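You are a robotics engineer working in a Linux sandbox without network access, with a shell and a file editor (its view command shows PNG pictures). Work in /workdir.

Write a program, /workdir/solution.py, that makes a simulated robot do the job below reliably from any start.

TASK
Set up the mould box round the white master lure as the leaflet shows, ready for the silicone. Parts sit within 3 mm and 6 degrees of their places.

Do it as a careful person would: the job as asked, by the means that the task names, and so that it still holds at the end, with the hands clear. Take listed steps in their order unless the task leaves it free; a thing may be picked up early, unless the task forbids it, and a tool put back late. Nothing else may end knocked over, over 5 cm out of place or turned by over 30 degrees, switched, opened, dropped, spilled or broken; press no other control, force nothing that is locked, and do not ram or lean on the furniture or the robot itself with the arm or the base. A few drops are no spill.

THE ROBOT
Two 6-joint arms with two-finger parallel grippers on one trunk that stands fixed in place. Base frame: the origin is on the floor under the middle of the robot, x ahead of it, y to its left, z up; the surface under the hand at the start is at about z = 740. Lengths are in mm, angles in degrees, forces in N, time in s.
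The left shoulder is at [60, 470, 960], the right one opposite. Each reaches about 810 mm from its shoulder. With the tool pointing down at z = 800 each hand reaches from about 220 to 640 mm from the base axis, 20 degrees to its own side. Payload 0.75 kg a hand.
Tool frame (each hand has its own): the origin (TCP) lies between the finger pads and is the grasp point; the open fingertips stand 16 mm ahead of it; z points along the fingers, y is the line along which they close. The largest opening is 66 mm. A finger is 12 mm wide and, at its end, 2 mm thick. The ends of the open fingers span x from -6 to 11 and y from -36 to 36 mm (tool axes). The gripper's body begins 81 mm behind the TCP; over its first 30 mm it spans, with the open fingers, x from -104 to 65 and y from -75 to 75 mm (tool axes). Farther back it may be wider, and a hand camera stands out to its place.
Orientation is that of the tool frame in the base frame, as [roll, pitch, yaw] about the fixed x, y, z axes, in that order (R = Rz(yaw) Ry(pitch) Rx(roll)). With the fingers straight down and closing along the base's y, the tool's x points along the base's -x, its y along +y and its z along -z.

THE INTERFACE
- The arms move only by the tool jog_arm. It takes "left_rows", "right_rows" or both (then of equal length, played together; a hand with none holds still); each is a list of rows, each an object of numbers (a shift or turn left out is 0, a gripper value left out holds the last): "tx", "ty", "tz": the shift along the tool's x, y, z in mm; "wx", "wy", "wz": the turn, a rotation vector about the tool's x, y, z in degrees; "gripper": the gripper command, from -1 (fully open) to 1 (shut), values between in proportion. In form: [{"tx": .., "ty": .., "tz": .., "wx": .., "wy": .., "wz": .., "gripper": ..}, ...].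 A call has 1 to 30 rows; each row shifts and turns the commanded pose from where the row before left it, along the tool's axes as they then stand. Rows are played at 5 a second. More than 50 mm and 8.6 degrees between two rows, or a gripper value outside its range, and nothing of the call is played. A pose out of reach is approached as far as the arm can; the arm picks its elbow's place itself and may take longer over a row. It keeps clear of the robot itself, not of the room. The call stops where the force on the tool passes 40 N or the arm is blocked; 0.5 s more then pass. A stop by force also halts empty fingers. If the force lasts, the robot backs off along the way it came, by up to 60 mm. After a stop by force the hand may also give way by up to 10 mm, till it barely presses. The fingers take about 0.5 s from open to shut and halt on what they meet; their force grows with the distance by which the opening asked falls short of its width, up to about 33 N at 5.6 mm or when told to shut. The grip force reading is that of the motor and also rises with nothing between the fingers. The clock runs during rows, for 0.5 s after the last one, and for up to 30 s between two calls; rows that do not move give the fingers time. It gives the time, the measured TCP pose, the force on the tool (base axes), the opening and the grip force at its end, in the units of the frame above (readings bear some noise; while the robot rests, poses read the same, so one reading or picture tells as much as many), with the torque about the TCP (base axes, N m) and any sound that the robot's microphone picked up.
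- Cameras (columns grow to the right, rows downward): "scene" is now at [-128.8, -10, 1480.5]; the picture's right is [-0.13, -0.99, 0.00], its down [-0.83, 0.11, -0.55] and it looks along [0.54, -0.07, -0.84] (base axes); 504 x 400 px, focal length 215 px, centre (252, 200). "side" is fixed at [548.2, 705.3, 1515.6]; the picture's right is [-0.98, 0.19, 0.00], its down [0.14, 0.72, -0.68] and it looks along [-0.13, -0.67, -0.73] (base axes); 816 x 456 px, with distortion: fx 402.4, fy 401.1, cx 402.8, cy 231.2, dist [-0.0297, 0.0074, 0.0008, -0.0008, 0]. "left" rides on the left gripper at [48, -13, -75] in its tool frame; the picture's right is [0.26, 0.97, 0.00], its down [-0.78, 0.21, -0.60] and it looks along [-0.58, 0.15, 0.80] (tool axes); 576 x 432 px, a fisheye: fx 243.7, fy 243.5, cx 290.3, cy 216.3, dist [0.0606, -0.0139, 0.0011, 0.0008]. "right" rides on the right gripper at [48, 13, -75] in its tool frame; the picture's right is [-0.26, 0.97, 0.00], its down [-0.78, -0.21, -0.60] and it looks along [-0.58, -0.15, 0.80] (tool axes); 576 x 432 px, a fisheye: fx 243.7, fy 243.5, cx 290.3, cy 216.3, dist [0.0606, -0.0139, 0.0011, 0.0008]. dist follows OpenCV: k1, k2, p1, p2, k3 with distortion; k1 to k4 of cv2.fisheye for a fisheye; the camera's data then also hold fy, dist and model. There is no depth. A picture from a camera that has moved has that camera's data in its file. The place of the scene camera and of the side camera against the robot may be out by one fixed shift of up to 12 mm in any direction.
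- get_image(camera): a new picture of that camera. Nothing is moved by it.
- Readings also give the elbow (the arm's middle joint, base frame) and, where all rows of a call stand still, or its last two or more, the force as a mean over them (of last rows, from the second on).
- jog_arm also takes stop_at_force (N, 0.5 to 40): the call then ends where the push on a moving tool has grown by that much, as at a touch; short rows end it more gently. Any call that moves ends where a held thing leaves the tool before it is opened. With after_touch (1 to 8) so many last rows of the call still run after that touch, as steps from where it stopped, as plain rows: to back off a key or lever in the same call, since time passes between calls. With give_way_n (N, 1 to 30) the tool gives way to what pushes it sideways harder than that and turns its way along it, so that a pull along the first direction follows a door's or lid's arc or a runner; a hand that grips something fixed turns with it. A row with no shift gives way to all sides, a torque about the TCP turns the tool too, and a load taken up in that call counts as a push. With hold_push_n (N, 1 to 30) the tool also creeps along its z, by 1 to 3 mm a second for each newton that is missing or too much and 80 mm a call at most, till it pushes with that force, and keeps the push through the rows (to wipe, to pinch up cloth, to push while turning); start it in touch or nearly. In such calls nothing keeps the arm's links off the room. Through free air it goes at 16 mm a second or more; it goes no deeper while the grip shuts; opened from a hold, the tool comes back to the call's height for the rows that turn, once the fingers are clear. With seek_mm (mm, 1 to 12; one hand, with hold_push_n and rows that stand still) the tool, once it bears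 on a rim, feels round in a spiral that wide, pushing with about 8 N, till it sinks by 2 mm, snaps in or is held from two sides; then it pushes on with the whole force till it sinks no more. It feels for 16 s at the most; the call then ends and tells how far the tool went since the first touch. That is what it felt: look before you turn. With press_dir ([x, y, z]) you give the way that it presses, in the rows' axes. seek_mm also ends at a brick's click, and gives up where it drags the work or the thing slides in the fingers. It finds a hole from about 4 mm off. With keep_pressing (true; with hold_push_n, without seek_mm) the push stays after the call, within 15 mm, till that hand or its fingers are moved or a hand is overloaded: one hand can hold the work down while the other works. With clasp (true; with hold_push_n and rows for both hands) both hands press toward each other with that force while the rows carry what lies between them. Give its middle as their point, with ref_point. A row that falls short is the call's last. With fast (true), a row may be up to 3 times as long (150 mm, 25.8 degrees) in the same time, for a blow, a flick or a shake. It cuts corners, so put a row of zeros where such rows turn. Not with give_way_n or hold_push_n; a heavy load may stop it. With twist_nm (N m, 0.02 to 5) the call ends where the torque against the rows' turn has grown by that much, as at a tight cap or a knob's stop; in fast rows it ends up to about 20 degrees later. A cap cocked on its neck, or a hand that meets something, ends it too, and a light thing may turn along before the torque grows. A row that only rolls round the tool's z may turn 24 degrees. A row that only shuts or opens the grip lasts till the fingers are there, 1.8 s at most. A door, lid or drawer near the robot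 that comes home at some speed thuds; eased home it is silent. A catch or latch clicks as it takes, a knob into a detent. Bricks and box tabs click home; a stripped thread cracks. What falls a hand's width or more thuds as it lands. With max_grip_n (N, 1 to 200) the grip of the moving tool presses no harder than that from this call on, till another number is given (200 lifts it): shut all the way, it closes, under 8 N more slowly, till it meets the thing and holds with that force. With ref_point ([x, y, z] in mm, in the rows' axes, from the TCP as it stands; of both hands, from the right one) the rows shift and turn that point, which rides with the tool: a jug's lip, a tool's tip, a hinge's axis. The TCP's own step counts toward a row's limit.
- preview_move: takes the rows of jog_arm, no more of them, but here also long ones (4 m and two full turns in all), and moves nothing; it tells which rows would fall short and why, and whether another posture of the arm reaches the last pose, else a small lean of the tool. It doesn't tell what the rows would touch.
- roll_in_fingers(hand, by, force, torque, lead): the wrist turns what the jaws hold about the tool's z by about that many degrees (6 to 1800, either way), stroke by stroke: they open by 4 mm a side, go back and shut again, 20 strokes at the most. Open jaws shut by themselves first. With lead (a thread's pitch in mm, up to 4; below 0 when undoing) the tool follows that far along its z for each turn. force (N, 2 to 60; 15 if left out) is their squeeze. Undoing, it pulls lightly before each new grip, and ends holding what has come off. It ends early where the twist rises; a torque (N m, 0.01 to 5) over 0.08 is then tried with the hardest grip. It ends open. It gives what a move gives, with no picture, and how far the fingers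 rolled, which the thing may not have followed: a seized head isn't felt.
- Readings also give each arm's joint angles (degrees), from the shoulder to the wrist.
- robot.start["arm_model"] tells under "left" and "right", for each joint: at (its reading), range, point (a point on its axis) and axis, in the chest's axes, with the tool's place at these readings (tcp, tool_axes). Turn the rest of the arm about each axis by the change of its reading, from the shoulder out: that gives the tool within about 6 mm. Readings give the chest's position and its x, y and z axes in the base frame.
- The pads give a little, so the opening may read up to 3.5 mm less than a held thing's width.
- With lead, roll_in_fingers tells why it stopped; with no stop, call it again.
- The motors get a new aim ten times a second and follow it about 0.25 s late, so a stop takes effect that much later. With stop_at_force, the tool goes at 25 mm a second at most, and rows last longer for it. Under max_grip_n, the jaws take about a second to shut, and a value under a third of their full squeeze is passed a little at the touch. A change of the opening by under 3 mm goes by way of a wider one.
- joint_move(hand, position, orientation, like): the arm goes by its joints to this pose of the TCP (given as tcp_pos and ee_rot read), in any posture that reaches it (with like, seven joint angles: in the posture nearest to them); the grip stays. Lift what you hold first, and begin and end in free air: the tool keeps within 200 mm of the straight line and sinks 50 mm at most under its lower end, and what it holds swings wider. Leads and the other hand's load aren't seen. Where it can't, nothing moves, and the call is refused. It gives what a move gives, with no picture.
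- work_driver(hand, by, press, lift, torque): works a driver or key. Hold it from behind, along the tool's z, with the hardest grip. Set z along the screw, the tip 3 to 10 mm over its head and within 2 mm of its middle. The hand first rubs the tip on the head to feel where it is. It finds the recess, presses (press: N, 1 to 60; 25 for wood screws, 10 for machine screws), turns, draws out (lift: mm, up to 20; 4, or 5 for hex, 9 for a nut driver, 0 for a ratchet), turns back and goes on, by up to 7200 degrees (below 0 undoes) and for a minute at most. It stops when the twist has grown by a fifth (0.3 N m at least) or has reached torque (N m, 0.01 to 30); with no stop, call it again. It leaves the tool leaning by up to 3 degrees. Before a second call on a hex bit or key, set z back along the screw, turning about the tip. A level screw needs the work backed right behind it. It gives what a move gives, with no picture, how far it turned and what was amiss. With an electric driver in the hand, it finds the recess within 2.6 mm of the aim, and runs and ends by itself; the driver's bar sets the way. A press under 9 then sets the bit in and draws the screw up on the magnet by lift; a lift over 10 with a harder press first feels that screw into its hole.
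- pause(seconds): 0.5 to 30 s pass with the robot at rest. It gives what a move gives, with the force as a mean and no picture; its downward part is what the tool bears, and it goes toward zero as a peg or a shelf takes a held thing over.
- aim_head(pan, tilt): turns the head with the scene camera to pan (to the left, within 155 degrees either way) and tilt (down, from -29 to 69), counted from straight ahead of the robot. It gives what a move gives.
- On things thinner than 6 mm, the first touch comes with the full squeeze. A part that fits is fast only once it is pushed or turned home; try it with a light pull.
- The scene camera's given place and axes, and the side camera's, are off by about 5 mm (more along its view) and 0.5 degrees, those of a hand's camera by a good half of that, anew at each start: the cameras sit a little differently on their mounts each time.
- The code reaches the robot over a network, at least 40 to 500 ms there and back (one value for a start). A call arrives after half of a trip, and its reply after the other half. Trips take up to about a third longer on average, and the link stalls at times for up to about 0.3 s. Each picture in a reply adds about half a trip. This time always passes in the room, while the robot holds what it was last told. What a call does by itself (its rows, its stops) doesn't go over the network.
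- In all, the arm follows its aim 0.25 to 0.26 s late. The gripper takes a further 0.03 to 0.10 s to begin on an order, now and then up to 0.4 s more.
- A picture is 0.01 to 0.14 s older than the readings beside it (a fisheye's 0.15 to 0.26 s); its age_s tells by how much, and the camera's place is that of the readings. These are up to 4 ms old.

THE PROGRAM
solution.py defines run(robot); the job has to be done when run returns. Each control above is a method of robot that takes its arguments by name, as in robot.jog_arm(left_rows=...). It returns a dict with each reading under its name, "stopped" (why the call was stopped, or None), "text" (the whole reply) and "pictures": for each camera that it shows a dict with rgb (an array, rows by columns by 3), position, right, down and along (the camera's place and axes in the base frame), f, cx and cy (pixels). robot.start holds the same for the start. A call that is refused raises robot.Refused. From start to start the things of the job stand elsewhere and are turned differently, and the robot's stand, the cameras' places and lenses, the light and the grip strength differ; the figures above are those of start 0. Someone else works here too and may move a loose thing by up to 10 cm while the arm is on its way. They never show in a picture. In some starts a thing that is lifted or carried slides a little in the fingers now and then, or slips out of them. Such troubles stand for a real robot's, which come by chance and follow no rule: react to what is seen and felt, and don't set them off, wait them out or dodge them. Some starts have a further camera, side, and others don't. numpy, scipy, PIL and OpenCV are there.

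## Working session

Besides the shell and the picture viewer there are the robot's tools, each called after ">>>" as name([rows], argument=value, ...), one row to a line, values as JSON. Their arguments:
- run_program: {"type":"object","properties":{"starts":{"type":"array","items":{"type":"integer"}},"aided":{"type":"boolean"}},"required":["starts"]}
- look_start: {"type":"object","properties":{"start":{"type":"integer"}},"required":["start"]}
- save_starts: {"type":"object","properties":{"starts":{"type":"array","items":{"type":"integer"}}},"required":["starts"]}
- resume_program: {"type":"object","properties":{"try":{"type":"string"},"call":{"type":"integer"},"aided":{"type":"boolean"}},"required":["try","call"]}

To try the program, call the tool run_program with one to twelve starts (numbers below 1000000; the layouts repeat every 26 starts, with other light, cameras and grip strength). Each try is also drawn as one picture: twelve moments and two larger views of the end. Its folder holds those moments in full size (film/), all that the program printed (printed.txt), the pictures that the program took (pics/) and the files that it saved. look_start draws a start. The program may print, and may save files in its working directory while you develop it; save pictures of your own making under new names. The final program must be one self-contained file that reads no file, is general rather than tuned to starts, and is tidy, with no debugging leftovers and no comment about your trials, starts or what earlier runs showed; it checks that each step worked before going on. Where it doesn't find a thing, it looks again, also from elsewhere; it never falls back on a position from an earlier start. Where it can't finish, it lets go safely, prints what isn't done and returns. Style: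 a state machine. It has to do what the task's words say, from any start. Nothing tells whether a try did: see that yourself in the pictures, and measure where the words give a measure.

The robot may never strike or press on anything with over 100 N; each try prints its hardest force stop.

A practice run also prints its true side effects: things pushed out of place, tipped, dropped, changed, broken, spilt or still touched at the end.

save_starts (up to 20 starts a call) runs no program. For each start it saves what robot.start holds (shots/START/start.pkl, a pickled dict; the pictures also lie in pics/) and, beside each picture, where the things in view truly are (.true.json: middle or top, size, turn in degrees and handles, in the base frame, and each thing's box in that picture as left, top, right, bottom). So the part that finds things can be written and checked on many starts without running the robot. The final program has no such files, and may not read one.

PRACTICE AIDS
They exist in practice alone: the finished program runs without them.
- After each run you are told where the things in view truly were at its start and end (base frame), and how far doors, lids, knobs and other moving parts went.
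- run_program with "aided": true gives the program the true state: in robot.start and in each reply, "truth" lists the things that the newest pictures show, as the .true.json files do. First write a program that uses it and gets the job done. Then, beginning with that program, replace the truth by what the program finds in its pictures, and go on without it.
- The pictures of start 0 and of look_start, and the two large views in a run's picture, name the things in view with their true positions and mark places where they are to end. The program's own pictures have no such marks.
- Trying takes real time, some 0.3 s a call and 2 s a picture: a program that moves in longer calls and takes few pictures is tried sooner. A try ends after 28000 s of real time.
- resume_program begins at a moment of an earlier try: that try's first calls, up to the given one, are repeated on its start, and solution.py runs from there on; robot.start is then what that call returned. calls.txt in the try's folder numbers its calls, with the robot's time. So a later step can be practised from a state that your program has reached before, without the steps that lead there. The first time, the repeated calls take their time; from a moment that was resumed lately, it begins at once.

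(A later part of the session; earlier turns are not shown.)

```bash
cd /workdir; sed -n 1,300p parts/70_job.py
```

```text
# ---------------------------------------------------------------- the job

State = enum.Enum('State', 'SURVEY CHOOSE SEARCH APPROACH GRASP CARRY HAND_OVER SEAT SET_DOWN CHECK ALIGN INSPECT RECOVER FINISH DONE')
FIRST_LOOKS = ((300, 470, 960, 0, -5), (500, 460, 940, 0, 5), (540, 300, 950, 0, 15), (470, 150, 940, 10, 10),
               (330, 170, 950, 10, -5), (390, 320, 940, 0, -5))
COUNTS = collections.Counter(place.kind for places in places_in_order() for place in places)
MOST_CHOICES, MOST_SETBACKS, MOST_TAPS, MOST_CARRIES, MOST_ALIGNINGS = 120, 24, 10, 4, 4
LOOSE_GRIP, LIGHT_GRIP = 2, 8
FIRM, SLIDING = (1, .5, 1, 1, 1.5, 1), (4, .5, 5, 1, 10, 1)
# The bed's way into its recess: x, y and z of its leading corner from the seat, then its roll and pitch.
TUCK = ((-3.5, -3.5, 5, 4, 2), (-3.5, -3.5, -3, 4, 2), (3.5, -3.5, -5, 4, 1), (3.5, 3, -5, 3, 0), (3, 3, -5, 0, 0))
# A wall's way into its grooves: x of its leading corner from the seat, z from the post's top, the share of its pitch,
# and the end that has to be in line with its groove before going on.
FEED = ((4.5, 4, 1, 0), (4.5, -7, 1, -1), (-4, -8, 1, 0), (-4, -7, 0, 1), (0, -9, 0, 0))


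def misfit(kind, T, seat):
    """The shift, and the turn about its middle, that bring a part to the nearest form of its seat."""
    if kind.name == 'peg':
        return np.r_[seat[:3, 3] - T[:3, 3], rotvec(turn_onto(T[:3, 2], seat[:3, 2]))]
    turn = min((rotvec((seat @ S)[:3, :3] @ T[:3, :3].T) for S in kind.symmetries), key=norm)
    return np.r_[seat[:3, 3] - T[:3, 3], turn]


def foot_moves(kind, T, off):
    """How far a step moves the underside of a part sideways, and how far down, at the most."""
    foot = kind.cloud @ T[:3, :3].T
    moves = off[:3] + np.cross(np.radians(off[3:]), foot[foot[:, 2] < foot[:, 2].min() + 5])
    return norm(moves[:, :2], axis=1).max(), -moves[:, 2].min()


def coverage(scene, views, points, but=()):
    """How well each point has been seen: 1 for each clear view from near by."""
    things = scene.things(but)
    return sum((view.sees(points, things) * np.minimum(300 / norm(points - view.eye, axis=1), 1) ** 4 for view in views), np.zeros(len(points)))


class Job:
    def __init__(self, robot):
        self.robot, self.scene = robot, Scene()
        self.arms = [Arm(robot, hand) for hand in HANDS]
        self.arm, self.calibration, self.drift = self.arms[0], None, np.eye(4)
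        self.part, self.place, self.take, self.spot, self.passed = None, None, None, None, False
        self.leave, self.seat_pose, self.astray = None, None, 0.
        self.choices, self.setbacks, self.carries, self.alignings = 0, 0, 0, 0
        self.unsure, self.doubted, self.wanted, self.sought, self.lost = False, [], None, set(), {}

    def run(self):
        state = State.SURVEY
        while state is not State.DONE:
            try:
                state = getattr(self, state.name.lower())()
            except (Setback, self.robot.Refused) as trouble:
                print(f'{state.name}: {trouble}')
                self.setbacks, self.unsure = self.setbacks + 1, True
                state = State.DONE if state is State.FINISH else State.RECOVER if self.setbacks < MOST_SETBACKS + 4 else State.FINISH
        for place in self.scene.places:
            if not place.part:
                print(f'Not done: a {place.kind.name} is not in its place.')

    # ---- moving and looking

    def other(self, arm):
        return self.arms[arm is self.arms[0]]

    def in_way(self, arm):
        """Everything that the arm could run into."""
        other = self.other(arm)
        return self.scene.things([arm.part, other.part]) + other.things()

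    def go(self, arm, goal, **options):
        self.arm = arm
        if not arm.follow(route(self.in_way(arm), arm, goal), **options):
            raise Setback('the arm was stopped on its way')

    def travel(self, arm, tool):
        other = self.other(arm)
        if not other.part and np.abs(other.joints - other.home).max() > 5:
            self.go(other, other.home, rest=0)
        self.go(arm, arm.joints_for(tool))

    def slide(self, tool, **options):
        if not self.arm.slide(tool, **options):
            raise Setback('the hand was stopped')

    def look_from(self, arm, tool):
        self.travel(arm, tool)
        arm.grip(FULLY_OPEN)
        return arm.look()

    def look_at(self, points, distances, arms=None, but=()):
        found = viewpoint(self.scene, arms or self.arms, points, distances, but)
        if not found:
            raise Setback('there is no place to look from')
        return self.look_from(*found)

    def look_over(self, points, views, count, distances=(200, 280), but=()):
        """Adds views of those points that have been seen least."""
        for _ in range(count):
            seen = coverage(self.scene, views, points, but)
            views.append(self.look_at(points[seen <= max(.5, np.percentile(seen, 25))], distances, but=but))

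    def table_points(self):
        """Points a little above whatever is on the table."""
        points = apply(self.scene.pose_of('room'), list(itertools.product(range(15, 500, 35), range(80, 1170, 35), [22])))
        points[:, 2] += (Obstacles([self.scene.fixtures['plate']]).floor(points) > 0) * 32
        return points[Obstacles(self.scene.things()).distance(points) > 8]

    def calibrate(self, views, tries=0):
        """Takes the views into the calibration, or into the best borne out of so many fresh ones."""
        landmarks = self.calibration.landmarks
        fresh = [Calibration(self.arms, landmarks).take_in(views) for _ in range(tries)]
        self.calibration = max(fresh, key=lambda calibration: calibration.support) if fresh else self.calibration.take_in(views)
        self.calibration.adopt()
        self.scene.fixtures.update({name: (shape, self.calibration.pose_of(name)) for name, shape in LANDMARKS.items()})
        self.scene.parts = [Part(kind, self.scene.pose_of('walls board') @ T, 'walls board') for kind, T in RACK]

    def around(self, but):
        """The things near the plate, where the working arm sees them."""
        return [(shape, self.drift @ T) for shape, T in self.scene.things(['room', 'robot', *but])]

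    def anchor(self, view):
        """Finds the plate in a view; the drift then leads from the scene to where this arm sees it."""
        plate, arm, (shape, seated) = self.scene.pose_of('plate'), view.arm, self.scene.assembly()
        blockers = self.around(['plate', arm.part, *seated]) + ([(arm.part.kind.shape, view.tool @ arm.hold)] if arm.part else [])
        T, match = self.drift @ plate, Match(plate)
        for scale, tries in ((1, 1), (1, 2), (3, 3)):
            if match.score < .8:
                spread = upright_spread(T, scale * np.array([2.5, 2.5, 1.5, .5, .5, .7]))
                match = max(match, locate(shape, T, [view], spread, blockers, tries), key=merit)
        if match.score < .55 or match.count < 50:
            return False
        moved = gap(plate, match.pose) * FLAT
        if norm(moved * (1, 1, 0, 0, 0, 2)) > (6 if arm.part else 2.5):
            self.scene.move('plate', plate @ step(moved))
        self.drift = match.pose @ inv(self.scene.pose_of('plate'))
        return True

    def on_plate(self, view):
        """The view, placed by where it shows the plate."""
        self.anchor(view)
        view = copy.copy(view)
        view.pose = inv(self.drift) @ view.pose
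        return view

    def forget(self, part):
        self.lost[part.kind] = part.pose[:3, 3]
        self.sought.discard(part.kind)
        self.scene.parts.remove(part)

    def judge(self, part, views):
        """The match for a part that should be in its place, and whether it is there."""
        sigmas = (3, 1, .5, 3, 1, 1) if part.kind.name == 'lure' else (1.5, 1.5, 1, 1.5, 1.5, 1.5)
        match = locate(part.kind.shape, part.pose, views, spread_about(part.pose, part.pose, sigmas), self.scene.things([part]), tries=3)
        off = misfit(part.kind, match.pose, part.pose)
        aside, raised_by = foot_moves(part.kind, part.pose, off)
        sunk = part.kind.name != 'bed' or (aside < 2 and raised_by < 1.4)
        return match, match.score > .35 and norm(off[:3]) < 3 and norm(off[3:]) < 6 and sunk

    def take_back(self, part, match):
        """Counts a part as loose again."""
        if part.place:
            part.place.part, part.place = None, None
        part.on = None
        if match.score > .5:
            part.pose = match.pose
        else:
            self.forget(part)

    # ---- gripping

    def come_up(self, stop, way):
        """Brings the open hand in front of its grip, back along the given way, and takes a view."""
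        arm, hover = stop.arm, shift(way * RISE) @ stop.tool
        roomy = Obstacles(self.in_way(arm)).from_fingers([hover], FULLY_OPEN) > 10
        if not roomy:
            arm.grip(stop.opening)
        self.travel(arm, hover)
        arm.grip(FULLY_OPEN if roomy else stop.opening)
        return arm.look()

    def close_on(self, stop, way):
        """Goes the rest of the way and grips; returns how the part may now lie in the fingers, or nothing if they missed it."""
        arm, part = stop.arm, self.part
        arm.grip(stop.opening)
        for distance in (30, 16, 5, 0):
            self.slide(shift(way * distance) @ stop.tool, free=distance > 5)
        blockers = self.scene.things([part]) + self.other(arm).things()[:3]
        match = locate(part.kind.shape, stop.pose, [arm.look()], upright_spread(stop.pose, (1.5, 1.5, .5, .5, .5, 1)), blockers)
        seen = (match.pose if match.score > .4 else stop.pose) @ inv(stop.pose) @ stop.tool
        for opening in (0, min(FULLY_OPEN, stop.width + 10), 0) if stop.askew.any() else (0,):
            arm.grip(opening)
        if not max(stop.width - 6, 1.5) < arm.opening < min(stop.width + 5 + norm(stop.askew) / 2, FULLY_OPEN - 1):
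            return []
        off = at_tip(gap(arm.tool @ shift(TIP), seen @ shift(TIP)) * (1, 0, 1, 0, 1, 0))
        holds = [off @ at_tip(-stop.askew * share) @ inv(stop.grip) for share in np.linspace(0, 1, 1 + int(norm(stop.askew) / 4))]
        arm.part, arm.width, arm.hold, arm.gripped, part.on = part, stop.width, holds[0], holds[0], None
        return holds

    def fit_hold(self, view, hold, sigmas, tries=2):
        T, part = view.tool @ hold, self.arm.part
        return locate(part.kind.shape, T, [view], spread_about(T, view.tool @ shift(TIP), sigmas), self.around([part]), tries)

    def check_hold(self, view):
        """Measures how the part lies in the fingers; it counts as having slid only where the picture plainly says so."""
        arm = self.arm
        if not arm.holding:
            raise Setback('the part is no longer in the fingers')
        firm = self.fit_hold(view, arm.gripped, FIRM)
        pivots = (0,) if firm.score > .55 else (0, 20, -20, 45, -45)
        slid = max((self.fit_hold(view, at_tip(np.r_[0, 0, 0, 0, pivot, 0]) @ arm.gripped, SLIDING, 4) for pivot in pivots), key=merit)
        if slid.score > firm.score + .2 + 2 / (firm.count + 1) and slid.count > firm.count / 2:
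            arm.hold = arm.gripped = inv(view.tool) @ slid.pose
        elif firm.score > .3:
            arm.hold = inv(view.tool) @ firm.pose

    def let_go(self):
        arm = self.arm
        arm.grip(self.leave.opening)
        arm.part = None
        self.slide(shift(0, 0, RISE) @ arm.tool)

    def withdraw(self, arm):
        """Takes the empty hand away from the other one."""
        for tool in drawn_back(arm, arm.tool):
            arm.slide(tool)

    # ---- seating

    def observe_seat(self):
        view = self.arm.look()
        self.check_hold(view)
        self.anchor(view)
        return self.drift @ self.scene.base_of(self.place) @ self.seat_pose

    def offset(self, T):
        """The step that would bring the held part to the pose."""
        return misfit(self.part.kind, self.arm.tool @ self.arm.hold, T)

    def tool_for(self, T, height):
        """The tool pose that holds the part so high over the pose."""
        return nudge(self.arm.tool @ self.arm.hold, self.offset(shift(0, 0, height) @ T)) @ inv(self.arm.hold)

    def hover(self, T, height):
        for _ in range(3):
            if not self.arm.poise(self.tool_for(T, height)):
                raise Setback('the hand was stopped')
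            off = self.offset(shift(0, 0, height) @ T)
            if foot_moves(self.part.kind, T, off)[0] < .9 and abs(off[2]) < 2:
                break

    def sink(self, T, start):
        """Lowers the part lightly toward the pose, rim by rim, until it is held up."""
        kind = self.part.kind
        levels = sorted([rim - 4 for rim in kind.rims] + [36, 27, 18] * kind.wall + [-2], reverse=True)
        for level in (level for level in levels if level < start):
            clear = self.place.outward(self.scene.pose_of('plate')) * 1.2 * (kind.wall and 0 < level < 20)
            self.slide(self.tool_for(shift(clear) @ T, level), free=False)
            if kind.wall and level > 0:
                self.check_hold(self.arm.look())
            if -self.offset(T)[2] > level + 2.3 + kind.wall:
                break

    def feed_in(self, seat):
        """Leads a wall's near corner down beside its post and into the groove, then its far corner; tells whether both went in."""
        kind, arm = self.part.kind, self.arm
        half, _, low = np.abs(kind.cloud).max(0)
        corner = shift(-half, 0, 5 - low)
        if -self.offset(seat)[2] < kind.rims[0] + 3:
            self.slide(self.tool_for(seat, kind.rims[0] + 8))
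        for x, z, share, end in FEED:
            T = seat @ corner @ pose(ry(-kind.pitch * share), (x, 0, kind.rims[0] + z)) @ inv(corner)
            for _ in range(3):
                self.slide(T @ inv(arm.hold), free=end < 0 or z > 0)
                _, aside, above = apply(inv(T) @ arm.tool @ arm.hold, (end * half, 0, 0))
                if not end or abs(aside) < .9 and above < 2.5:
                    break
            if end and above > 4.5:
                return False
        return True

    def tap_in(self, seat):
        """Lowers the part until it enters, taking new aim each time that it meets a rim."""
        kind, stands = self.part.kind, []
        height = kind.rims[0]
        for tap in range(MOST_TAPS):
            if norm(gap(shift(TIP), self.arm.hold @ self.leave.grip @ shift(TIP))) > 10:
                raise Setback(f'the {kind.name} has slid in the fingers')
            target = shift(rz(137 * tap) @ X * .15 * tap * (tap > 2)) @ seat
            if not kind.wall or height < kind.rims[0]:
                self.hover(target, height + 3)
                self.sink(target, height)
            elif self.feed_in(target):
                self.sink(target, height - 10)
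            seat = self.observe_seat()
            height = -self.offset(seat)[2]
            stands += [height] * int(height < kind.rims[-1] - 1.5)
            if height < kind.rims[-1] / (2 + 2 * kind.wall) + kind.drop or len(stands) > 2 and np.ptp(stands[-3:]) < 1.5:
                return
            height = kind.rims[0] if tap % 4 == 3 else min([rim for rim in kind.rims if rim > height - 3] or kind.rims[:1])
```

```bash
cd /workdir; sed -n 301,565p parts/70_job.py; cat parts/90_dev.py
```

```text
        self.place = None
        raise Setback(f'the {kind.name} would not go into its place')

    def tuck_in(self, seat):
        """Leads the bed in by its far corner, loosely held: along to the end of the recess, over to its side, and flat."""
        along, across, _ = -np.sign(apply(inv(seat), shoulder(self.arm.hand)))
        corner = shift(100 * along, 29 * across, -BED_TOP)
        for count, (x, y, z, roll, pitch) in enumerate(TUCK):
            T = seat @ corner @ pose(rx(-roll * across) @ ry(pitch * along), (x * along, y * across, z)) @ inv(corner)
            self.slide(T @ inv(self.arm.hold), free=z > 0)
            if count == 1:
                self.arm.grip(0, LOOSE_GRIP)

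    # ---- the states

    def survey(self):
        views = []
        for arm in self.arms:
            arm.settle(arm.home)
        for arm in self.arms:
            own, side = [], HANDS[arm.hand]
            for x, y, z, yaw, lean in FIRST_LOOKS:
                arm.follow([inverse(arm.hand, pose(rz(side * yaw) @ ry(-lean) @ DOWN, (x, -side * y, z)))])
                own.append(arm.look())
            arm.follow([arm.home], rest=0)
            calibrate_mount(arm, own)
            arm.tint = table_tint([arm.place_view(view) for view in own])
            views += own
        self.calibration = Calibration(self.arms, rough_landmarks(views))
        self.calibrate(views)
        find_surroundings(self.scene, [view.arm.place_view(view) for view in views])
        plate = apply(self.scene.pose_of('plate'), PLATE.creases[::8, :3])
        views += [self.look_at(plate, (200, 280), [arm], ['plate']) for arm in self.arms for _ in range(2)]
        self.calibrate(views, 3)
        find_surroundings(self.scene, [view.arm.place_view(view) for view in views])
        points = self.table_points()
        for _ in range(6):
            unseen = points[coverage(self.scene, views, points) < .8]
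            if len(unseen) < 6:
                break
            views.append(self.look_at(unseen, (220, 280)))
            self.calibrate(views[-1:])
        views = [view.arm.place_view(view) for view in views]
        for kind in COUNTS:
            if not kind.wall:
                self.scene.parts += [Part(kind.name, match.pose) for match in find_parts(self.scene, kind, views, COUNTS[kind])]
        return State.CHOOSE

    def choose(self):
        self.choices += 1
        if self.choices > MOST_CHOICES or self.setbacks > MOST_SETBACKS:
            return State.FINISH
        if self.doubted:
            self.part = self.doubted.pop()
            self.place = self.part.place
            return State.CHECK
        if self.unsure:
            return State.INSPECT
        places = self.scene.next_places()
        if not places:
            return State.FINISH
        for self.wanted in COUNTS:
            if self.wanted not in self.sought and len(self.scene.parts_of(self.wanted)) < COUNTS[self.wanted]:
                return State.SEARCH
        self.wanted = places[0].kind
        parts = [part for part in self.scene.parts_of(self.wanted) if not part.place]
        if not parts:
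            return State.SEARCH
        errand = plan(self.scene, self.arms, parts, places) or plan_clearing(self.scene, self.arms, parts[0])
        if not errand:
            self.forget(parts[0])
            raise Setback(f'no way was found to move the {self.wanted.name}')
        self.part, self.place, self.take, self.spot, self.passed = errand
        self.drift, self.carries = np.eye(4), 0
        return State.APPROACH

    def search(self):
        kind, views, points = self.wanted, [], self.table_points()
        self.sought.add(kind)
        near = norm(points - self.lost.get(kind, np.inf), axis=1) < 140
        for region, looks, least in [(points[near], 3, .55)] * int(near.any()) + [(points, 4, .55), (points, 4, .5), (points, 4, .42)]:
            self.look_over(region, views, looks)
            missing = COUNTS[kind] - len(self.scene.parts_of(kind))
            found = [match for match in find_parts(self.scene, kind, views, missing, (False, True)) if match.score > least]
            self.scene.parts += [Part(kind.name, match.pose) for match in found]
            if len(found) == missing:
                return State.CHOOSE
        print(f'A {kind.name} was not found.')
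        self.setbacks += 5
        return State.CHOOSE

    def approach(self):
        part, planned, view = self.part, self.part.pose, self.come_up(self.take, Z)
        match = relocate(self.scene, part, [view], 1.2 if part.on == 'walls board' and follow_board(self.scene, part.on, view) else 3.5)
        if match.score < (.5 if part.kind.wall else .4):
            self.forget(part)
            print(f'The {part.kind.name} is not where it was.')
            return State.CHOOSE
        moved = misfit(part.kind, planned, match.pose)
        part.pose = nudge(planned, moved)
        self.take = self.take._replace(pose=part.pose @ inv(planned) @ self.take.pose)
        return State.GRASP if norm(moved[:3]) < 7 and norm(moved[3:]) < 12 else State.CHOOSE

    def grasp(self):
        arm, holds = self.arm, self.close_on(self.take, Z)
        if not holds:
            self.forget(self.part)
            raise Setback(f'the {self.part.kind.name} was not gripped')
        self.slide(shift(0, 0, RISE) @ arm.tool)
        view = arm.look()
        if len(holds) > 1:
            arm.gripped = inv(view.tool) @ max((self.fit_hold(view, hold, (1, 1, 1, 1.5, 1.5, 1.5)) for hold in holds), key=merit).pose
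        self.check_hold(view)
        return State.CARRY

    def carry(self):
        """Takes the part to its seat if the hand can; else to the other hand or to a spot on the table."""
        arm, part, kind = self.arm, self.part, self.part.kind
        around, held = Obstacles(self.scene.things([part])), Stop(arm, None, inv(arm.hold), None, arm.width, None)
        self.carries += 1
        if self.place and self.spot is None and self.carries <= MOST_CARRIES:
            seats = self.scene.seats(self.place)
            self.leave = not self.passed and Station(kind, seats, [arm], around, LEAVING, held).cheapest()
            if self.leave:
                self.travel(arm, shift(0, 0, kind.rise) @ self.leave.tool)
                return State.SEAT
            if self.passed or kind.wall:
                seat = Station(kind, seats, self.arms, around, LEAVING)
                _, _, self.leave, take = plan_hand_over(self.scene, part, [(0, held)], self.other(arm), seat)
                if take:
                    self.travel(arm, self.leave.tool)
                    self.take = take
                    return State.HAND_OVER
        self.leave = self.spot is not None and Station(kind, [self.spot], [arm], around, LEAVING, held).cheapest()
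        self.leave = self.leave or Station(kind, free_spots(self.scene, part), [arm], around, LEAVING, held).cheapest()
        if not self.leave:
            raise Setback(f'there is no spot for the {kind.name}')
        self.travel(arm, shift(0, 0, RISE) @ self.leave.tool)
        return State.SET_DOWN

    def hand_over(self):
        giver, kind = self.arm, self.part.kind
        self.check_hold(giver.look())
        take = self.take._replace(pose=giver.tool @ giver.hold @ inv(self.leave.pose) @ self.take.pose)
        way = -take.tool[:3, 2]
        self.travel(take.arm, drawn_back(take.arm, take.tool)[1])
        view = self.come_up(take, way)
        match = locate(kind.shape, take.pose, [view], upright_spread(take.pose, (2.5, 2.5, 2.5, 1, 1, 1)), giver.things()[:3], 4)
        if match.score < .4 or not self.close_on(take._replace(pose=match.pose), way):
            raise Setback(f'the other hand did not get hold of the {kind.name}')
        giver.grip(self.leave.opening)
        giver.part, self.passed = None, False
        self.withdraw(giver)
        self.check_hold(take.arm.look())
        return State.CARRY

    def seat(self):
        part = self.part
        self.seat_pose = inv(self.scene.base_of(self.place)) @ self.leave.pose
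        self.slide(self.tool_for(self.observe_seat(), part.kind.rims[0] + 9))
        (self.tuck_in if part.kind.name == 'bed' else self.tap_in)(self.observe_seat())
        part.pose, part.on = self.scene.base_of(self.place) @ self.seat_pose, 'plate'
        self.let_go()
        return State.CHECK

    def set_down(self):
        arm, spot = self.arm, self.leave.pose
        self.check_hold(arm.look())
        for height in (16, 5, -2):
            self.slide(self.tool_for(spot, height), free=height > 5)
        self.part.pose, self.place = shift(-self.offset(spot)[:2], 0) @ spot, None
        self.let_go()
        return State.CHECK

    def check(self):
        part, place, kind, view = self.part, self.place, self.part.kind, self.arm.look()
        if not place:
            match = relocate(self.scene, part, [view], 3)
            if match.score < (.5 if kind.wall else .4):
                self.forget(part)
                raise Setback(f'the {kind.name} did not stay where it was set down')
            part.pose = match.pose
            return State.CHOOSE
        match, seated = self.judge(part, [self.on_plate(view)])
        if not seated or part.place or kind.name == 'lure':
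            view = self.look_at(apply(part.pose, kind.cloud), np.array([120, 160]) + kind.shape.radius / 2, but=[part])
            match, seated = self.judge(part, [self.on_plate(view)])
        self.astray = gap(part.pose, match.pose)[0]
        if kind.name == 'lure' and match.score > .5 and 1.6 < abs(self.astray) < 9 and self.alignings < MOST_ALIGNINGS:
            return State.ALIGN
        if not seated:
            self.take_back(part, match)
            raise Setback(f'the {kind.name} does not sit in its place')
        if kind.name == 'bed' and not part.place:
            part.pose = part.pose @ step(gap(part.pose, match.pose) * FLAT / 2)
        newly, part.place, place.part = not part.place, place, part
        self.unsure = self.unsure or newly and not self.scene.next_places()
        return State.CHOOSE

    def align(self):
        """Slides the lure along its cavity, held lightly just above the bed."""
        part, seat = self.part, self.part.pose
        stop = Station(part.kind, [seat], self.arms, Obstacles(self.scene.things([part])), LEAVING).cheapest()
        self.alignings += 1 if stop else MOST_ALIGNINGS
        if stop:
            self.anchor(self.come_up(stop, Z))
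            arm, along = stop.arm, seat[:3, 0] * self.astray
            over = apply(inv(seat) @ stop.tool, FINGER_CLOUD)[:, 2].min() + LURE_RISE
            arm.grip(stop.opening)
            for height in (20, 6, 0):
                self.slide(shift(along + Z * (height - over)) @ self.drift @ stop.tool, free=height > 5)
            arm.grip(0, LIGHT_GRIP)
            self.slide(shift(-along) @ arm.tool, free=False)
            self.leave = stop
            self.let_go()
        return State.CHECK

    def inspect(self):
        placed, views = [part for part in self.scene.parts if part.place], []
        self.look_over(apply(self.scene.pose_of('plate'), PLATE.creases[::8, :3]), views, 2, (190, 250), ['plate', *placed])
        self.drift = np.eye(4)
        if not any(self.anchor(view) for view in views):
            self.look_over(self.table_points(), views, 4)
            find_plate(self.scene, views)
            raise Setback('the plate is not where it was')
        views = [self.on_plate(view) for view in views]
        self.unsure, self.doubted = False, [part for part in placed if not self.judge(part, views)[1]]
        return State.CHOOSE

    def recover(self):
        if 'room' not in self.scene.fixtures:
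            return State.SURVEY
        meeting = norm(self.arms[0].tool[:3, 3] - self.arms[1].tool[:3, 3]) < 200
        for arm in self.arms:
            if arm.part and not arm.holding:
                arm.part.pose = arm.tool @ arm.hold
                self.scene.dropped.add(arm.part.kind)
                self.forget(arm.part)
                arm.part = None
            if not arm.part and (meeting or arm is self.arm):
                arm.grip(min(FULLY_OPEN, arm.opening + 8))
                if meeting:
                    self.withdraw(arm)
        arm = self.arm = next((arm for arm in self.arms if arm.part), self.arm)
        arm.slide(arm.tool_at(raised(arm, arm.joints, CRUISE)))
        arm.settle(arm.joints)
        self.spot = None
        return State.CARRY if arm.part else State.CHOOSE

    def finish(self):
        arm = self.arm
        if arm.part:
            points = apply(arm.tool @ arm.hold, arm.part.kind.cloud)
            drop = (points[:, 2] - np.maximum(Obstacles(self.scene.things([arm.part])).floor(points), TABLE)).min()
            arm.slide(shift(0, 0, -drop) @ arm.tool, free=False)
            arm.grip(min(FULLY_OPEN, arm.opening + 10))
            arm.part = None
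        for arm in self.arms:
            arm.slide(arm.tool_at(raised(arm, arm.joints, CRUISE + 40)))
            arm.follow([arm.home])
        return State.DONE


def run(robot):
    Job(robot).run()


# ================================================================ DEV ONLY
import resource, pickle, time, os, sys, traceback
np.set_printoptions(suppress=True, linewidth=220, precision=1, floatmode='fixed')
DEV = dict(limit=1500, skip=())
_LOG, _EV, _S = open('log.txt', 'w', buffering=1), [], dict(clock=0, truth=[], calls=0, pics=0, job=None, t0=time.time())
_NAMES = {'parting bed': 'bed', 'master lure': 'lure', 'sprue wedge': 'wedge', 'brass key peg': 'peg', 'grooved corner post': 'post',
          'long mould wall': 'long wall', 'short mould wall': 'short wall', 'mould plate': 'plate'}
_SH = {id(k.shape): n for n, k in KINDS.items()} | {id(s): n for n, s in LANDMARKS.items()} | {id(ROOM): 'room', id(LEAFLET): 'leaflet'}
def _note(*a): print('%6.1f c%d' % (_S['clock'], _S['calls']), *a, file=_LOG)
class _Stop(Exception): pass
class _Proxy:
    def __init__(s, r): s.r, s.start, s.Refused = r, r.start, r.Refused
    def __getattr__(s, n):
        def call(**k):
            if _S['clock'] > DEV['limit']: raise _Stop()
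            r = getattr(s.r, n)(**k); _S['calls'] += 1; _S['clock'] = r.get('clock', _S['clock']); _S['truth'] = r.get('truth') or _S['truth']
            if n == 'get_image': _S['pics'] += 1
            if r.get('stopped') or 'seek_mm' in k or 'short by' in r['text'] or 'heard' in r['text'] or 'sound' in r['text']:
                _note('   !', n, r.get('stopped'), ' / '.join(l for l in r['text'].split('\n') if not l.startswith(('left_', 'right_', 'chest', 'head', 'clock', 'truth')))[:420])
            _EV.append(('call', _S['calls'], n, {a: b for a, b in k.items() if 'rows' not in a}, {a: b for a, b in r.items() if a not in ('pictures', 'text', 'truth')}))
            return r
        return call
def _true(name, T):
    c = [t for t in _S['truth'] if _NAMES.get(t['name']) == name]
    return min(c, key=lambda t: norm(T[:3, 3] - t['centre'])) if c else None
def _rel(name, T):
    """truth of a part against its seat, in the true plate's frame"""
    t, p, P = _true(name, T), _true('plate', T), _S['job'].scene.fixtures['plate'][1]
    if not t or not p: return 'T?'
    return 'TRUE %s t%d' % (np.array(t['centre']) - p['centre'] - (T[:3, 3] - P[:3, 3]), t['tilt'])
_look = Arm.look
def _look2(s):
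    v = _look(s); v.n = _S['pics']; v.call = _S['calls']
    _EV.append(('view', v.n, s.hand, v.joints, v.opening, v.pose.copy(), s.mount, s.tint, cv2.imencode('.jpg', v.rgb, [1, 96])[1], (v.focal, v.centre, v.dist), _S['truth'])); return v
Arm.look = _look2
_locate = locate
def locate(shape, T, views, spread, blockers=(), tries=1):
    m = _locate(shape, T, views, spread, blockers, tries)
    if len(views) == 1 and hasattr(views[0], 'n'): name = 'assembly' if shape is _S.get('assembly') else _SH.get(id(shape)); _EV.append(('match', views[0].n, name, T, m.pose, m.score, m.count, views[0].pose.copy(), spread)); _S['m', name] = m
    return m
def _wrap(name, after):
    f = getattr(Job, name)
    def g(s, *a, **k):
        _S['job'] = s
        try: r = f(s, *a, **k)
        except Setback as e:
            if name.upper() in State.__members__: _note(name.upper(), 'SETBACK', e, 'p%d' % _S['pics'])
            raise
        after(s, r); return r
    setattr(Job, name, g)
def _sc(n): m = _S.get(('m', n)); return '%.2f/%d' % (m.score, m.count) if m else '-'
def _survey(s, r):
    _note('SURVEY', 'p%d' % _S['pics'], len(s.calibration.sightings), 'sightings', s.calibration.values[:30], 'real %.0f' % (time.time() - _S['t0']), os.cpu_count())
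    for n, (_, T) in s.scene.fixtures.items(): _note('  ', n, T[:3, 3], '%.1f' % heading(T[:, 0]))
    _note('  ', *['%s %s t%.0f;' % (p.kind.name, p.pose[:3, 3].round().astype(int), angle(p.pose[:3, 2], Z)) for p in s.scene.parts])
    _EV.append(('scene', {n: T for n, (_, T) in s.scene.fixtures.items()}, [(p.kind.name, p.pose) for p in s.scene.parts], s.calibration.values))
    s.scene.steps = [st for st in s.scene.steps if st[0].kind.name not in DEV['skip']]
    for p in s.scene.parts_of(KINDS['peg']):
        if abs(p.pose[2, 2]) < .5 and DEV.get('pegs'):
            for k in range(8):
                end = (1, -1)[k % 2]; found = viewpoint(s.scene, s.arms, apply(p.pose, np.c_[circle(2), np.full(16, end * 11)]), (115, 135), [p], end * p.pose[:3, 2])
                if found:
                    v = s.look_from(*found); m = refit(s.scene, p, [v], 2); _note('PEGVIEW p%d' % v.n, end, angle(v.eye - p.pose[:3, 3], end * p.pose[:3, 2]), norm(v.eye - p.pose[:3, 3]), m.score, m.pose[:3, 2] @ p.pose[:3, 2])
                else: _note('PEGVIEW none', end)
def _stop(x): return '%s tilt%.0f%s o%.0f%s' % (x.arm.hand[0], angle(x.tool[:3, 2], -Z) * np.sign(-x.tool[2, 0]), ' SKEW%s' % x.askew[3:] if x.askew.any() else '', x.opening, apply(x.grip, TIP).round().astype(int))
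def _choose(s, r):
    if r is State.APPROACH: _note('CHOOSE', s.part.kind.name, s.part.pose[:3, 3], '->', s.place and s.place.poses[0][:2, 3], _stop(s.take), 'SPOT %s' % s.spot[:3, 3] if s.spot is not None else '', 'PASS' * s.passed, 'cpu %.0f' % time.process_time())
def _hold(s): return gap(shift(TIP), s.arm.hold @ s.take.grip @ shift(TIP))
def _approach(s, r):
    t = _true(s.part.kind.name, s.part.pose); _note('APPROACH', r.name, 'p%d' % _S['pics'], _sc(s.part.kind.name), s.part.pose[:3, 3], t and t['centre'])
_wrap('survey', _survey); _wrap('choose', _choose); _wrap('approach', _approach)
_fit_hold = Job.fit_hold
def _fit_hold2(s, view, hold, sigmas, tries=2):
    m = _fit_hold(s, view, hold, sigmas, tries); _S['firm' if sigmas is FIRM else 'slid'] = '%.2f/%d' % (m.score, m.count); return m
Job.fit_hold = _fit_hold2
_check_hold = Job.check_hold
def _check_hold2(s, view):
    g = s.arm.gripped; _check_hold(s, view)
    _S['hold'] = 'hold %s %s %s%s o%.1f' % (_hold(s), _S['firm'], _S['slid'], ' SLID' * (g is not s.arm.gripped), s.arm.opening)
    if sys._getframe(1).f_code.co_name in ('sink', 'hand_over', 'set_down'): _note('    look p%d' % _S['pics'], _S['hold'], *([_now(s)] if sys._getframe(1).f_code.co_name == 'sink' else []))
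Job.check_hold = _check_hold2
_wrap('grasp', lambda s, r: _note('GRASP', 'p%d' % _S['pics'], _S['hold'], 'F', s.arm.reply[s.arm.hand + '_grasp_force']))
def _seat(s): return s.scene.base_of(s.place) @ s.seat_pose
def _now(s): return '%s %s' % (gap(s.drift @ _seat(s), s.arm.tool @ s.arm.hold), _rel(s.part.kind.name, _seat(s)))
_wrap('hover', lambda s, r: _note('    hover', -s.offset(s.drift @ _seat(s))))
_wrap('sink', lambda s, r: _note('    sink ', -s.offset(s.drift @ _seat(s)), 'F', s.arm.reply[s.arm.hand + '_wrist_force']))
_wrap('observe_seat', lambda s, r: _note('  obs p%d' % _S['pics'], -s.offset(r), _sc('assembly'), _S['hold'], _rel(s.part.kind.name, _seat(s))))
for _n in ('search', 'seat', 'set_down', 'inspect', 'recover', 'finish', 'hand_over', 'align'): _wrap(_n, lambda s, r, n=_n: n == 'seat' or _note(n.upper(), r and r.name, 'p%d' % _S['pics']))
_wrap('carry', lambda s, r: r is State.SEAT or _note('CARRY', r.name, _stop(s.leave), s.leave.pose[:3, 3], _stop(s.take) if r is State.HAND_OVER else ''))
_wrap('check', lambda s, r: _note('CHECK', s.part.kind.name, r.name, 'p%d' % _S['pics'], _sc(s.part.kind.name), _rel(s.part.kind.name, s.part.pose)))
_assembly = Scene.assembly
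def _assembly2(s):
    shape, parts = _assembly(s); _S['assembly'] = shape; return shape, parts
Scene.assembly = _assembly2
_judge = Job.judge
def _judge2(s, part, views):
    m, ok = _judge(s, part, views); off = misfit(part.kind, m.pose, part.pose)
    if not ok or sys._getframe(1).f_code.co_name == 'check': _note('  judge', part.kind.name, ok, '%.2f/%d' % (m.score, m.count), -off, np.array(foot_moves(part.kind, part.pose, off)), _sc('assembly'), _rel(part.kind.name, part.pose))
    return m, ok
Job.judge = _judge2
_slide = Job.slide
def _slide2(s, tool, **k):
    _slide(s, tool, **k); who = sys._getframe(1).f_code.co_name
    if who in ('tuck_in', 'feed_in'): _note('    ' + who[:4], gap(s.drift @ _seat(s), s.arm.tool @ s.arm.hold), 'F', s.arm.reply[s.arm.hand + '_wrist_force'], 'o', s.arm.opening, s.arm.reply[s.arm.hand + '_grasp_force'])
Job.slide = _slide2
_follow = Arm.follow
def _follow2(s, waypoints, rest=1, free=True, **k):
    q0, sag, fr, s0 = s.joints, s.sag, s.friction, s.sense; r = _follow(s, waypoints, rest, free, **k)
    _EV.append(('follow', _S['calls'], s.hand, q0, waypoints[-1], s.aim, s.joints, s0, s.sense, sag, fr, free, r, sys._getframe(1).f_code.co_name)); return r
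Arm.follow = _follow2
def run(robot):
    try: Job(_Proxy(robot)).run()
    except _Stop: _note('TIME UP')
    except Exception: _note(traceback.format_exc()); print(traceback.format_exc()[-150:])
    finally:
        pickle.dump(_EV, open('ev.pkl', 'wb')); j = _S['job']
        print('placed', sum(p.part is not None for p in j.scene.places), 'clock', _S['clock'], 'real %.0f cpu %.0f' % (time.time() - _S['t0'], time.process_time()), 'pics', _S['pics'], 'MB', resource.getrusage(0).ru_maxrss // 1024)
```

```bash
cd /workdir; ls; ls tmp; cat tmp/pg5.py tmp/pg6.py tmp/pg7.py; cat tmp/lib.py tmp/ed.py
```

```text
__pycache__
build.sh
exp
parts
pics
runs
shots
solution.py
src
start0
tmp
a.png
at.py
b.png
b1.py
bd1.py
bd2.py
bl.py
boot1.pkl
boot10.pkl
boot11.pkl
boot14.pkl
boot16.pkl
boot18.pkl
boot2.pkl
boot20.pkl
boot22.pkl
boot3.pkl
boot4.pkl
boot5.pkl
c.png
c1.py
c2.py
c3.py
c4.py
cal.pkl
cal0.py
cl.py
cl2.py
co1.py
d.png
e1.py
e2.py
e6.py
e7.py
e7b.py
e7c.py
e7d.py
ed.py
ev.py
final_ctx8_untested.py
fix1.pkl
fix10.pkl
fix11.pkl
fix14.pkl
fix16.pkl
fix18.pkl
fix2.pkl
fix20.pkl
fix22.pkl
fix3.pkl
fix4.pkl
fix5.pkl
fo.py
fr.py
fr2.py
fr3.py
fr4.py
fr5.py
g.py
g2.py
g3.py
g4.py
g5.py
g6.py
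h1.py
h2.py
h3.py
h4.py
hd0.py
hd1.py
hd2.py
holds.pkl
kin0.py
lay.py
lb0.py
lb1.py
lg.py
lib.py
lure_P.pkl
lure_segs.pkl
mounts.pkl
o1
o2
off.py
or1.py
or2.py
p1.py
p1a.txt
p1b.txt
p2.py
p3.py
parts_ctx7
peg.png
pegs.pkl
pg.py
pg2.py
pg3.py
pg4.py
pg5.py
pg6.py
pg7.py
pl1.py
pl2.py
pv.py
reach.py
sb.py
sf.py
sf2.py
sf3.py
sheet.py
sides0.png
sides1.png
sides2.png
solution_old_dev.py
sv.py
t1.py
t2.py
t3.py
t4.py
t5.py
tr.py
up.py
v0.py
views5.pkl
views6.pkl
wedge.png
from ev import *
def disc_contrast(T, view, radius):
    eye = apply(inv(T), view.eye)
    middles = np.array(list(itertools.product(np.arange(-2, 2.1, .25), repeat=2)))
    inner, outer = (sample(view.tone, view.project(apply(T, np.dstack([middles[:, None] + circle(radius + d, count=24), np.full((len(middles), 24), 10.6 * np.sign(eye[2]))])))) for d in (-.4, .4))
    steps = (inner - outer).mean(2)
    return np.sqrt(np.maximum(np.percentile(np.abs(steps), 25, axis=1), 0)).max()
def ev2(T, view): return disc_contrast(T, view, 2.7), disc_contrast(T, view, 3.5)
if __name__=='__main__':
    data=[]
    for run in sorted(glob.glob('/workdir/runs/01[578]_start*')):
        run=os.path.basename(run)
        try: ev=events(run)
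        except Exception: continue
        V=views_of(ev); best={}
        for e in ev:
            if e[0]=='match' and e[2]=='peg' and e[1] in V and (e[1] not in best or e[5]*e[6]/(e[6]+15)>best[e[1]][5]*best[e[1]][6]/(best[e[1]][6]+15)): best[e[1]]=e
        for n,e in best.items():
            v=mkview(V[n]); T=v.pose@inv(e[7])@e[4]
            ts=[t for t in v.truth if 'peg' in t['name']]; t=min(ts,key=lambda t:norm(T[:3,3]-t['centre'])) if ts else None
            if t and norm(T[:3,3]-t['centre'])<12 and (t['tilt']<15 or t['tilt']>165) and T[2,2]>.9 and norm(v.eye-T[:3,3])<200:
                data.append((run,V[n],T,t['tilt']>90,angle(T[:3,2],v.eye-T[:3,3]),norm(v.eye-T[:3,3])))
    pickle.dump(data,open('/workdir/tmp/pegs.pkl','wb')); print(len(data))
from pg5 import *
data=pickle.load(open('/workdir/tmp/pegs.pkl','rb'))
R=np.array([(d[3],d[4],d[5],*ev2(d[2],mkview(d[1]))) for d in data]); E=R[:,3]-R[:,4]
for lo,hi in ((0,15),(15,30),(30,45),(45,90)):
  for near in (True,False):
    for flat in (0,1):
        m=(R[:,0]==flat)&(R[:,1]>=lo)&(R[:,1]<hi)&((R[:,2]<115)==near)
        if m.any(): print(lo,hi,'near' if near else 'far ','FLAT' if flat else 'cone',m.sum(),np.percentile(E[m],[0,3,10,50,90,100]) if not flat else np.sort(E[m]))
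from ev import *
data=pickle.load(open('/workdir/tmp/pegs.pkl','rb'))
def rect(T,v,R=6.5,s=.1):
    g=np.arange(-R,R,s); eye=apply(inv(T),v.eye); u=unit(eye*(1,1,0)); w=np.cross(Z,u)
    P=g[:,None,None]*u+g[None,:,None]*w+Z*10.6; px=v.project(apply(T,P)).astype(np.float32)
    im=cv2.remap(v.rgb,px[...,0],px[...,1],cv2.INTER_CUBIC).astype(float); im=(255*(im/max(im.max(),60))**.7).astype(np.uint8)
    for r in (2.7,3.5): cv2.line(im,(int(R/s-r/s),3+int(r*2)),(int(R/s+r/s),3+int(r*2)),(255,0,255))
    return im
flat=[d for d in data if d[3]]; cone=[d for d in data if not d[3] and d[4]<45]; rng=np.random.default_rng(0); cone=[cone[i] for i in rng.choice(len(cone),69,False)]
ds=sorted(flat,key=lambda d:d[4])+sorted(cone,key=lambda d:d[4])
sheet([rect(d[2],mkview(d[1])) for d in ds],'/workdir/tmp/a.png',12,['%s a%.0f d%.0f'%('F' if d[3] else 'c',d[4],d[5]) for d in ds])
import glob,os,sys,pickle,time
sys.path.insert(0,'/workdir/tmp')
for _f in sorted(glob.glob('/workdir/parts/[0-8]*.py')): exec(compile(open(_f).read(),_f,'exec'))
from lg import load,sheet
np.set_printoptions(suppress=True,linewidth=200,precision=2)
def reading(r,h): return pose(Rotation.from_euler('xyz', r[h + '_ee_rot'], degrees=True).as_matrix(), r[h + '_tcp_pos'])
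def draw(v,items,z=2,im=None,col=(255,0,255),blockers=(),gam=.8):
    if im is None: im=cv2.resize((255*(v.rgb/255.)**gam).astype(np.uint8),None,fx=z,fy=z,interpolation=cv2.INTER_CUBIC)
    for shape,T in items:
        for p in Edges(v,shape,T,blockers,3000).pixels: cv2.circle(im,tuple(np.round(((p+.5)*z-.5)*16).astype(int)),10,col,-1,cv2.LINE_AA,4)
    return im
def crop(im,uv,r,z):
    M=np.array([[z,0,(r-uv[0])*z],[0,z,(r-uv[1])*z]],float); return cv2.warpAffine(im,M,(int(2*r*z),int(2*r*z)),flags=cv2.INTER_CUBIC)
def zoom(v,items,at,r,size=340,blockers=(),gam=.8):
    uv=v.project(np.array(at,float)); z=size/2/r; im=crop((255*(v.rgb/255.)**gam).astype(np.uint8),uv,r,z)
    for k,(shape,T) in enumerate(items):
        for p in Edges(v,shape,T,blockers,3000).pixels: cv2.circle(im,tuple(np.round((p-uv+r)*z*16).astype(int)),10,[(255,0,255),(0,255,255),(0,255,0),(255,255,0)][k%4],-1,cv2.LINE_AA,4)
    return im
def sub(f,a,b):
    f='/workdir/parts/'+f; s=open(f).read(); assert s.count(a)==1,(f,a,s.count(a)); open(f,'w').write(s.replace(a,b))
def between(f,a,b,new):
    f='/workdir/parts/'+f; s=open(f).read(); i=s.index(a); j=s.index(b,i) if b else len(s); open(f,'w').write(s[:i]+new+s[j:])
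```

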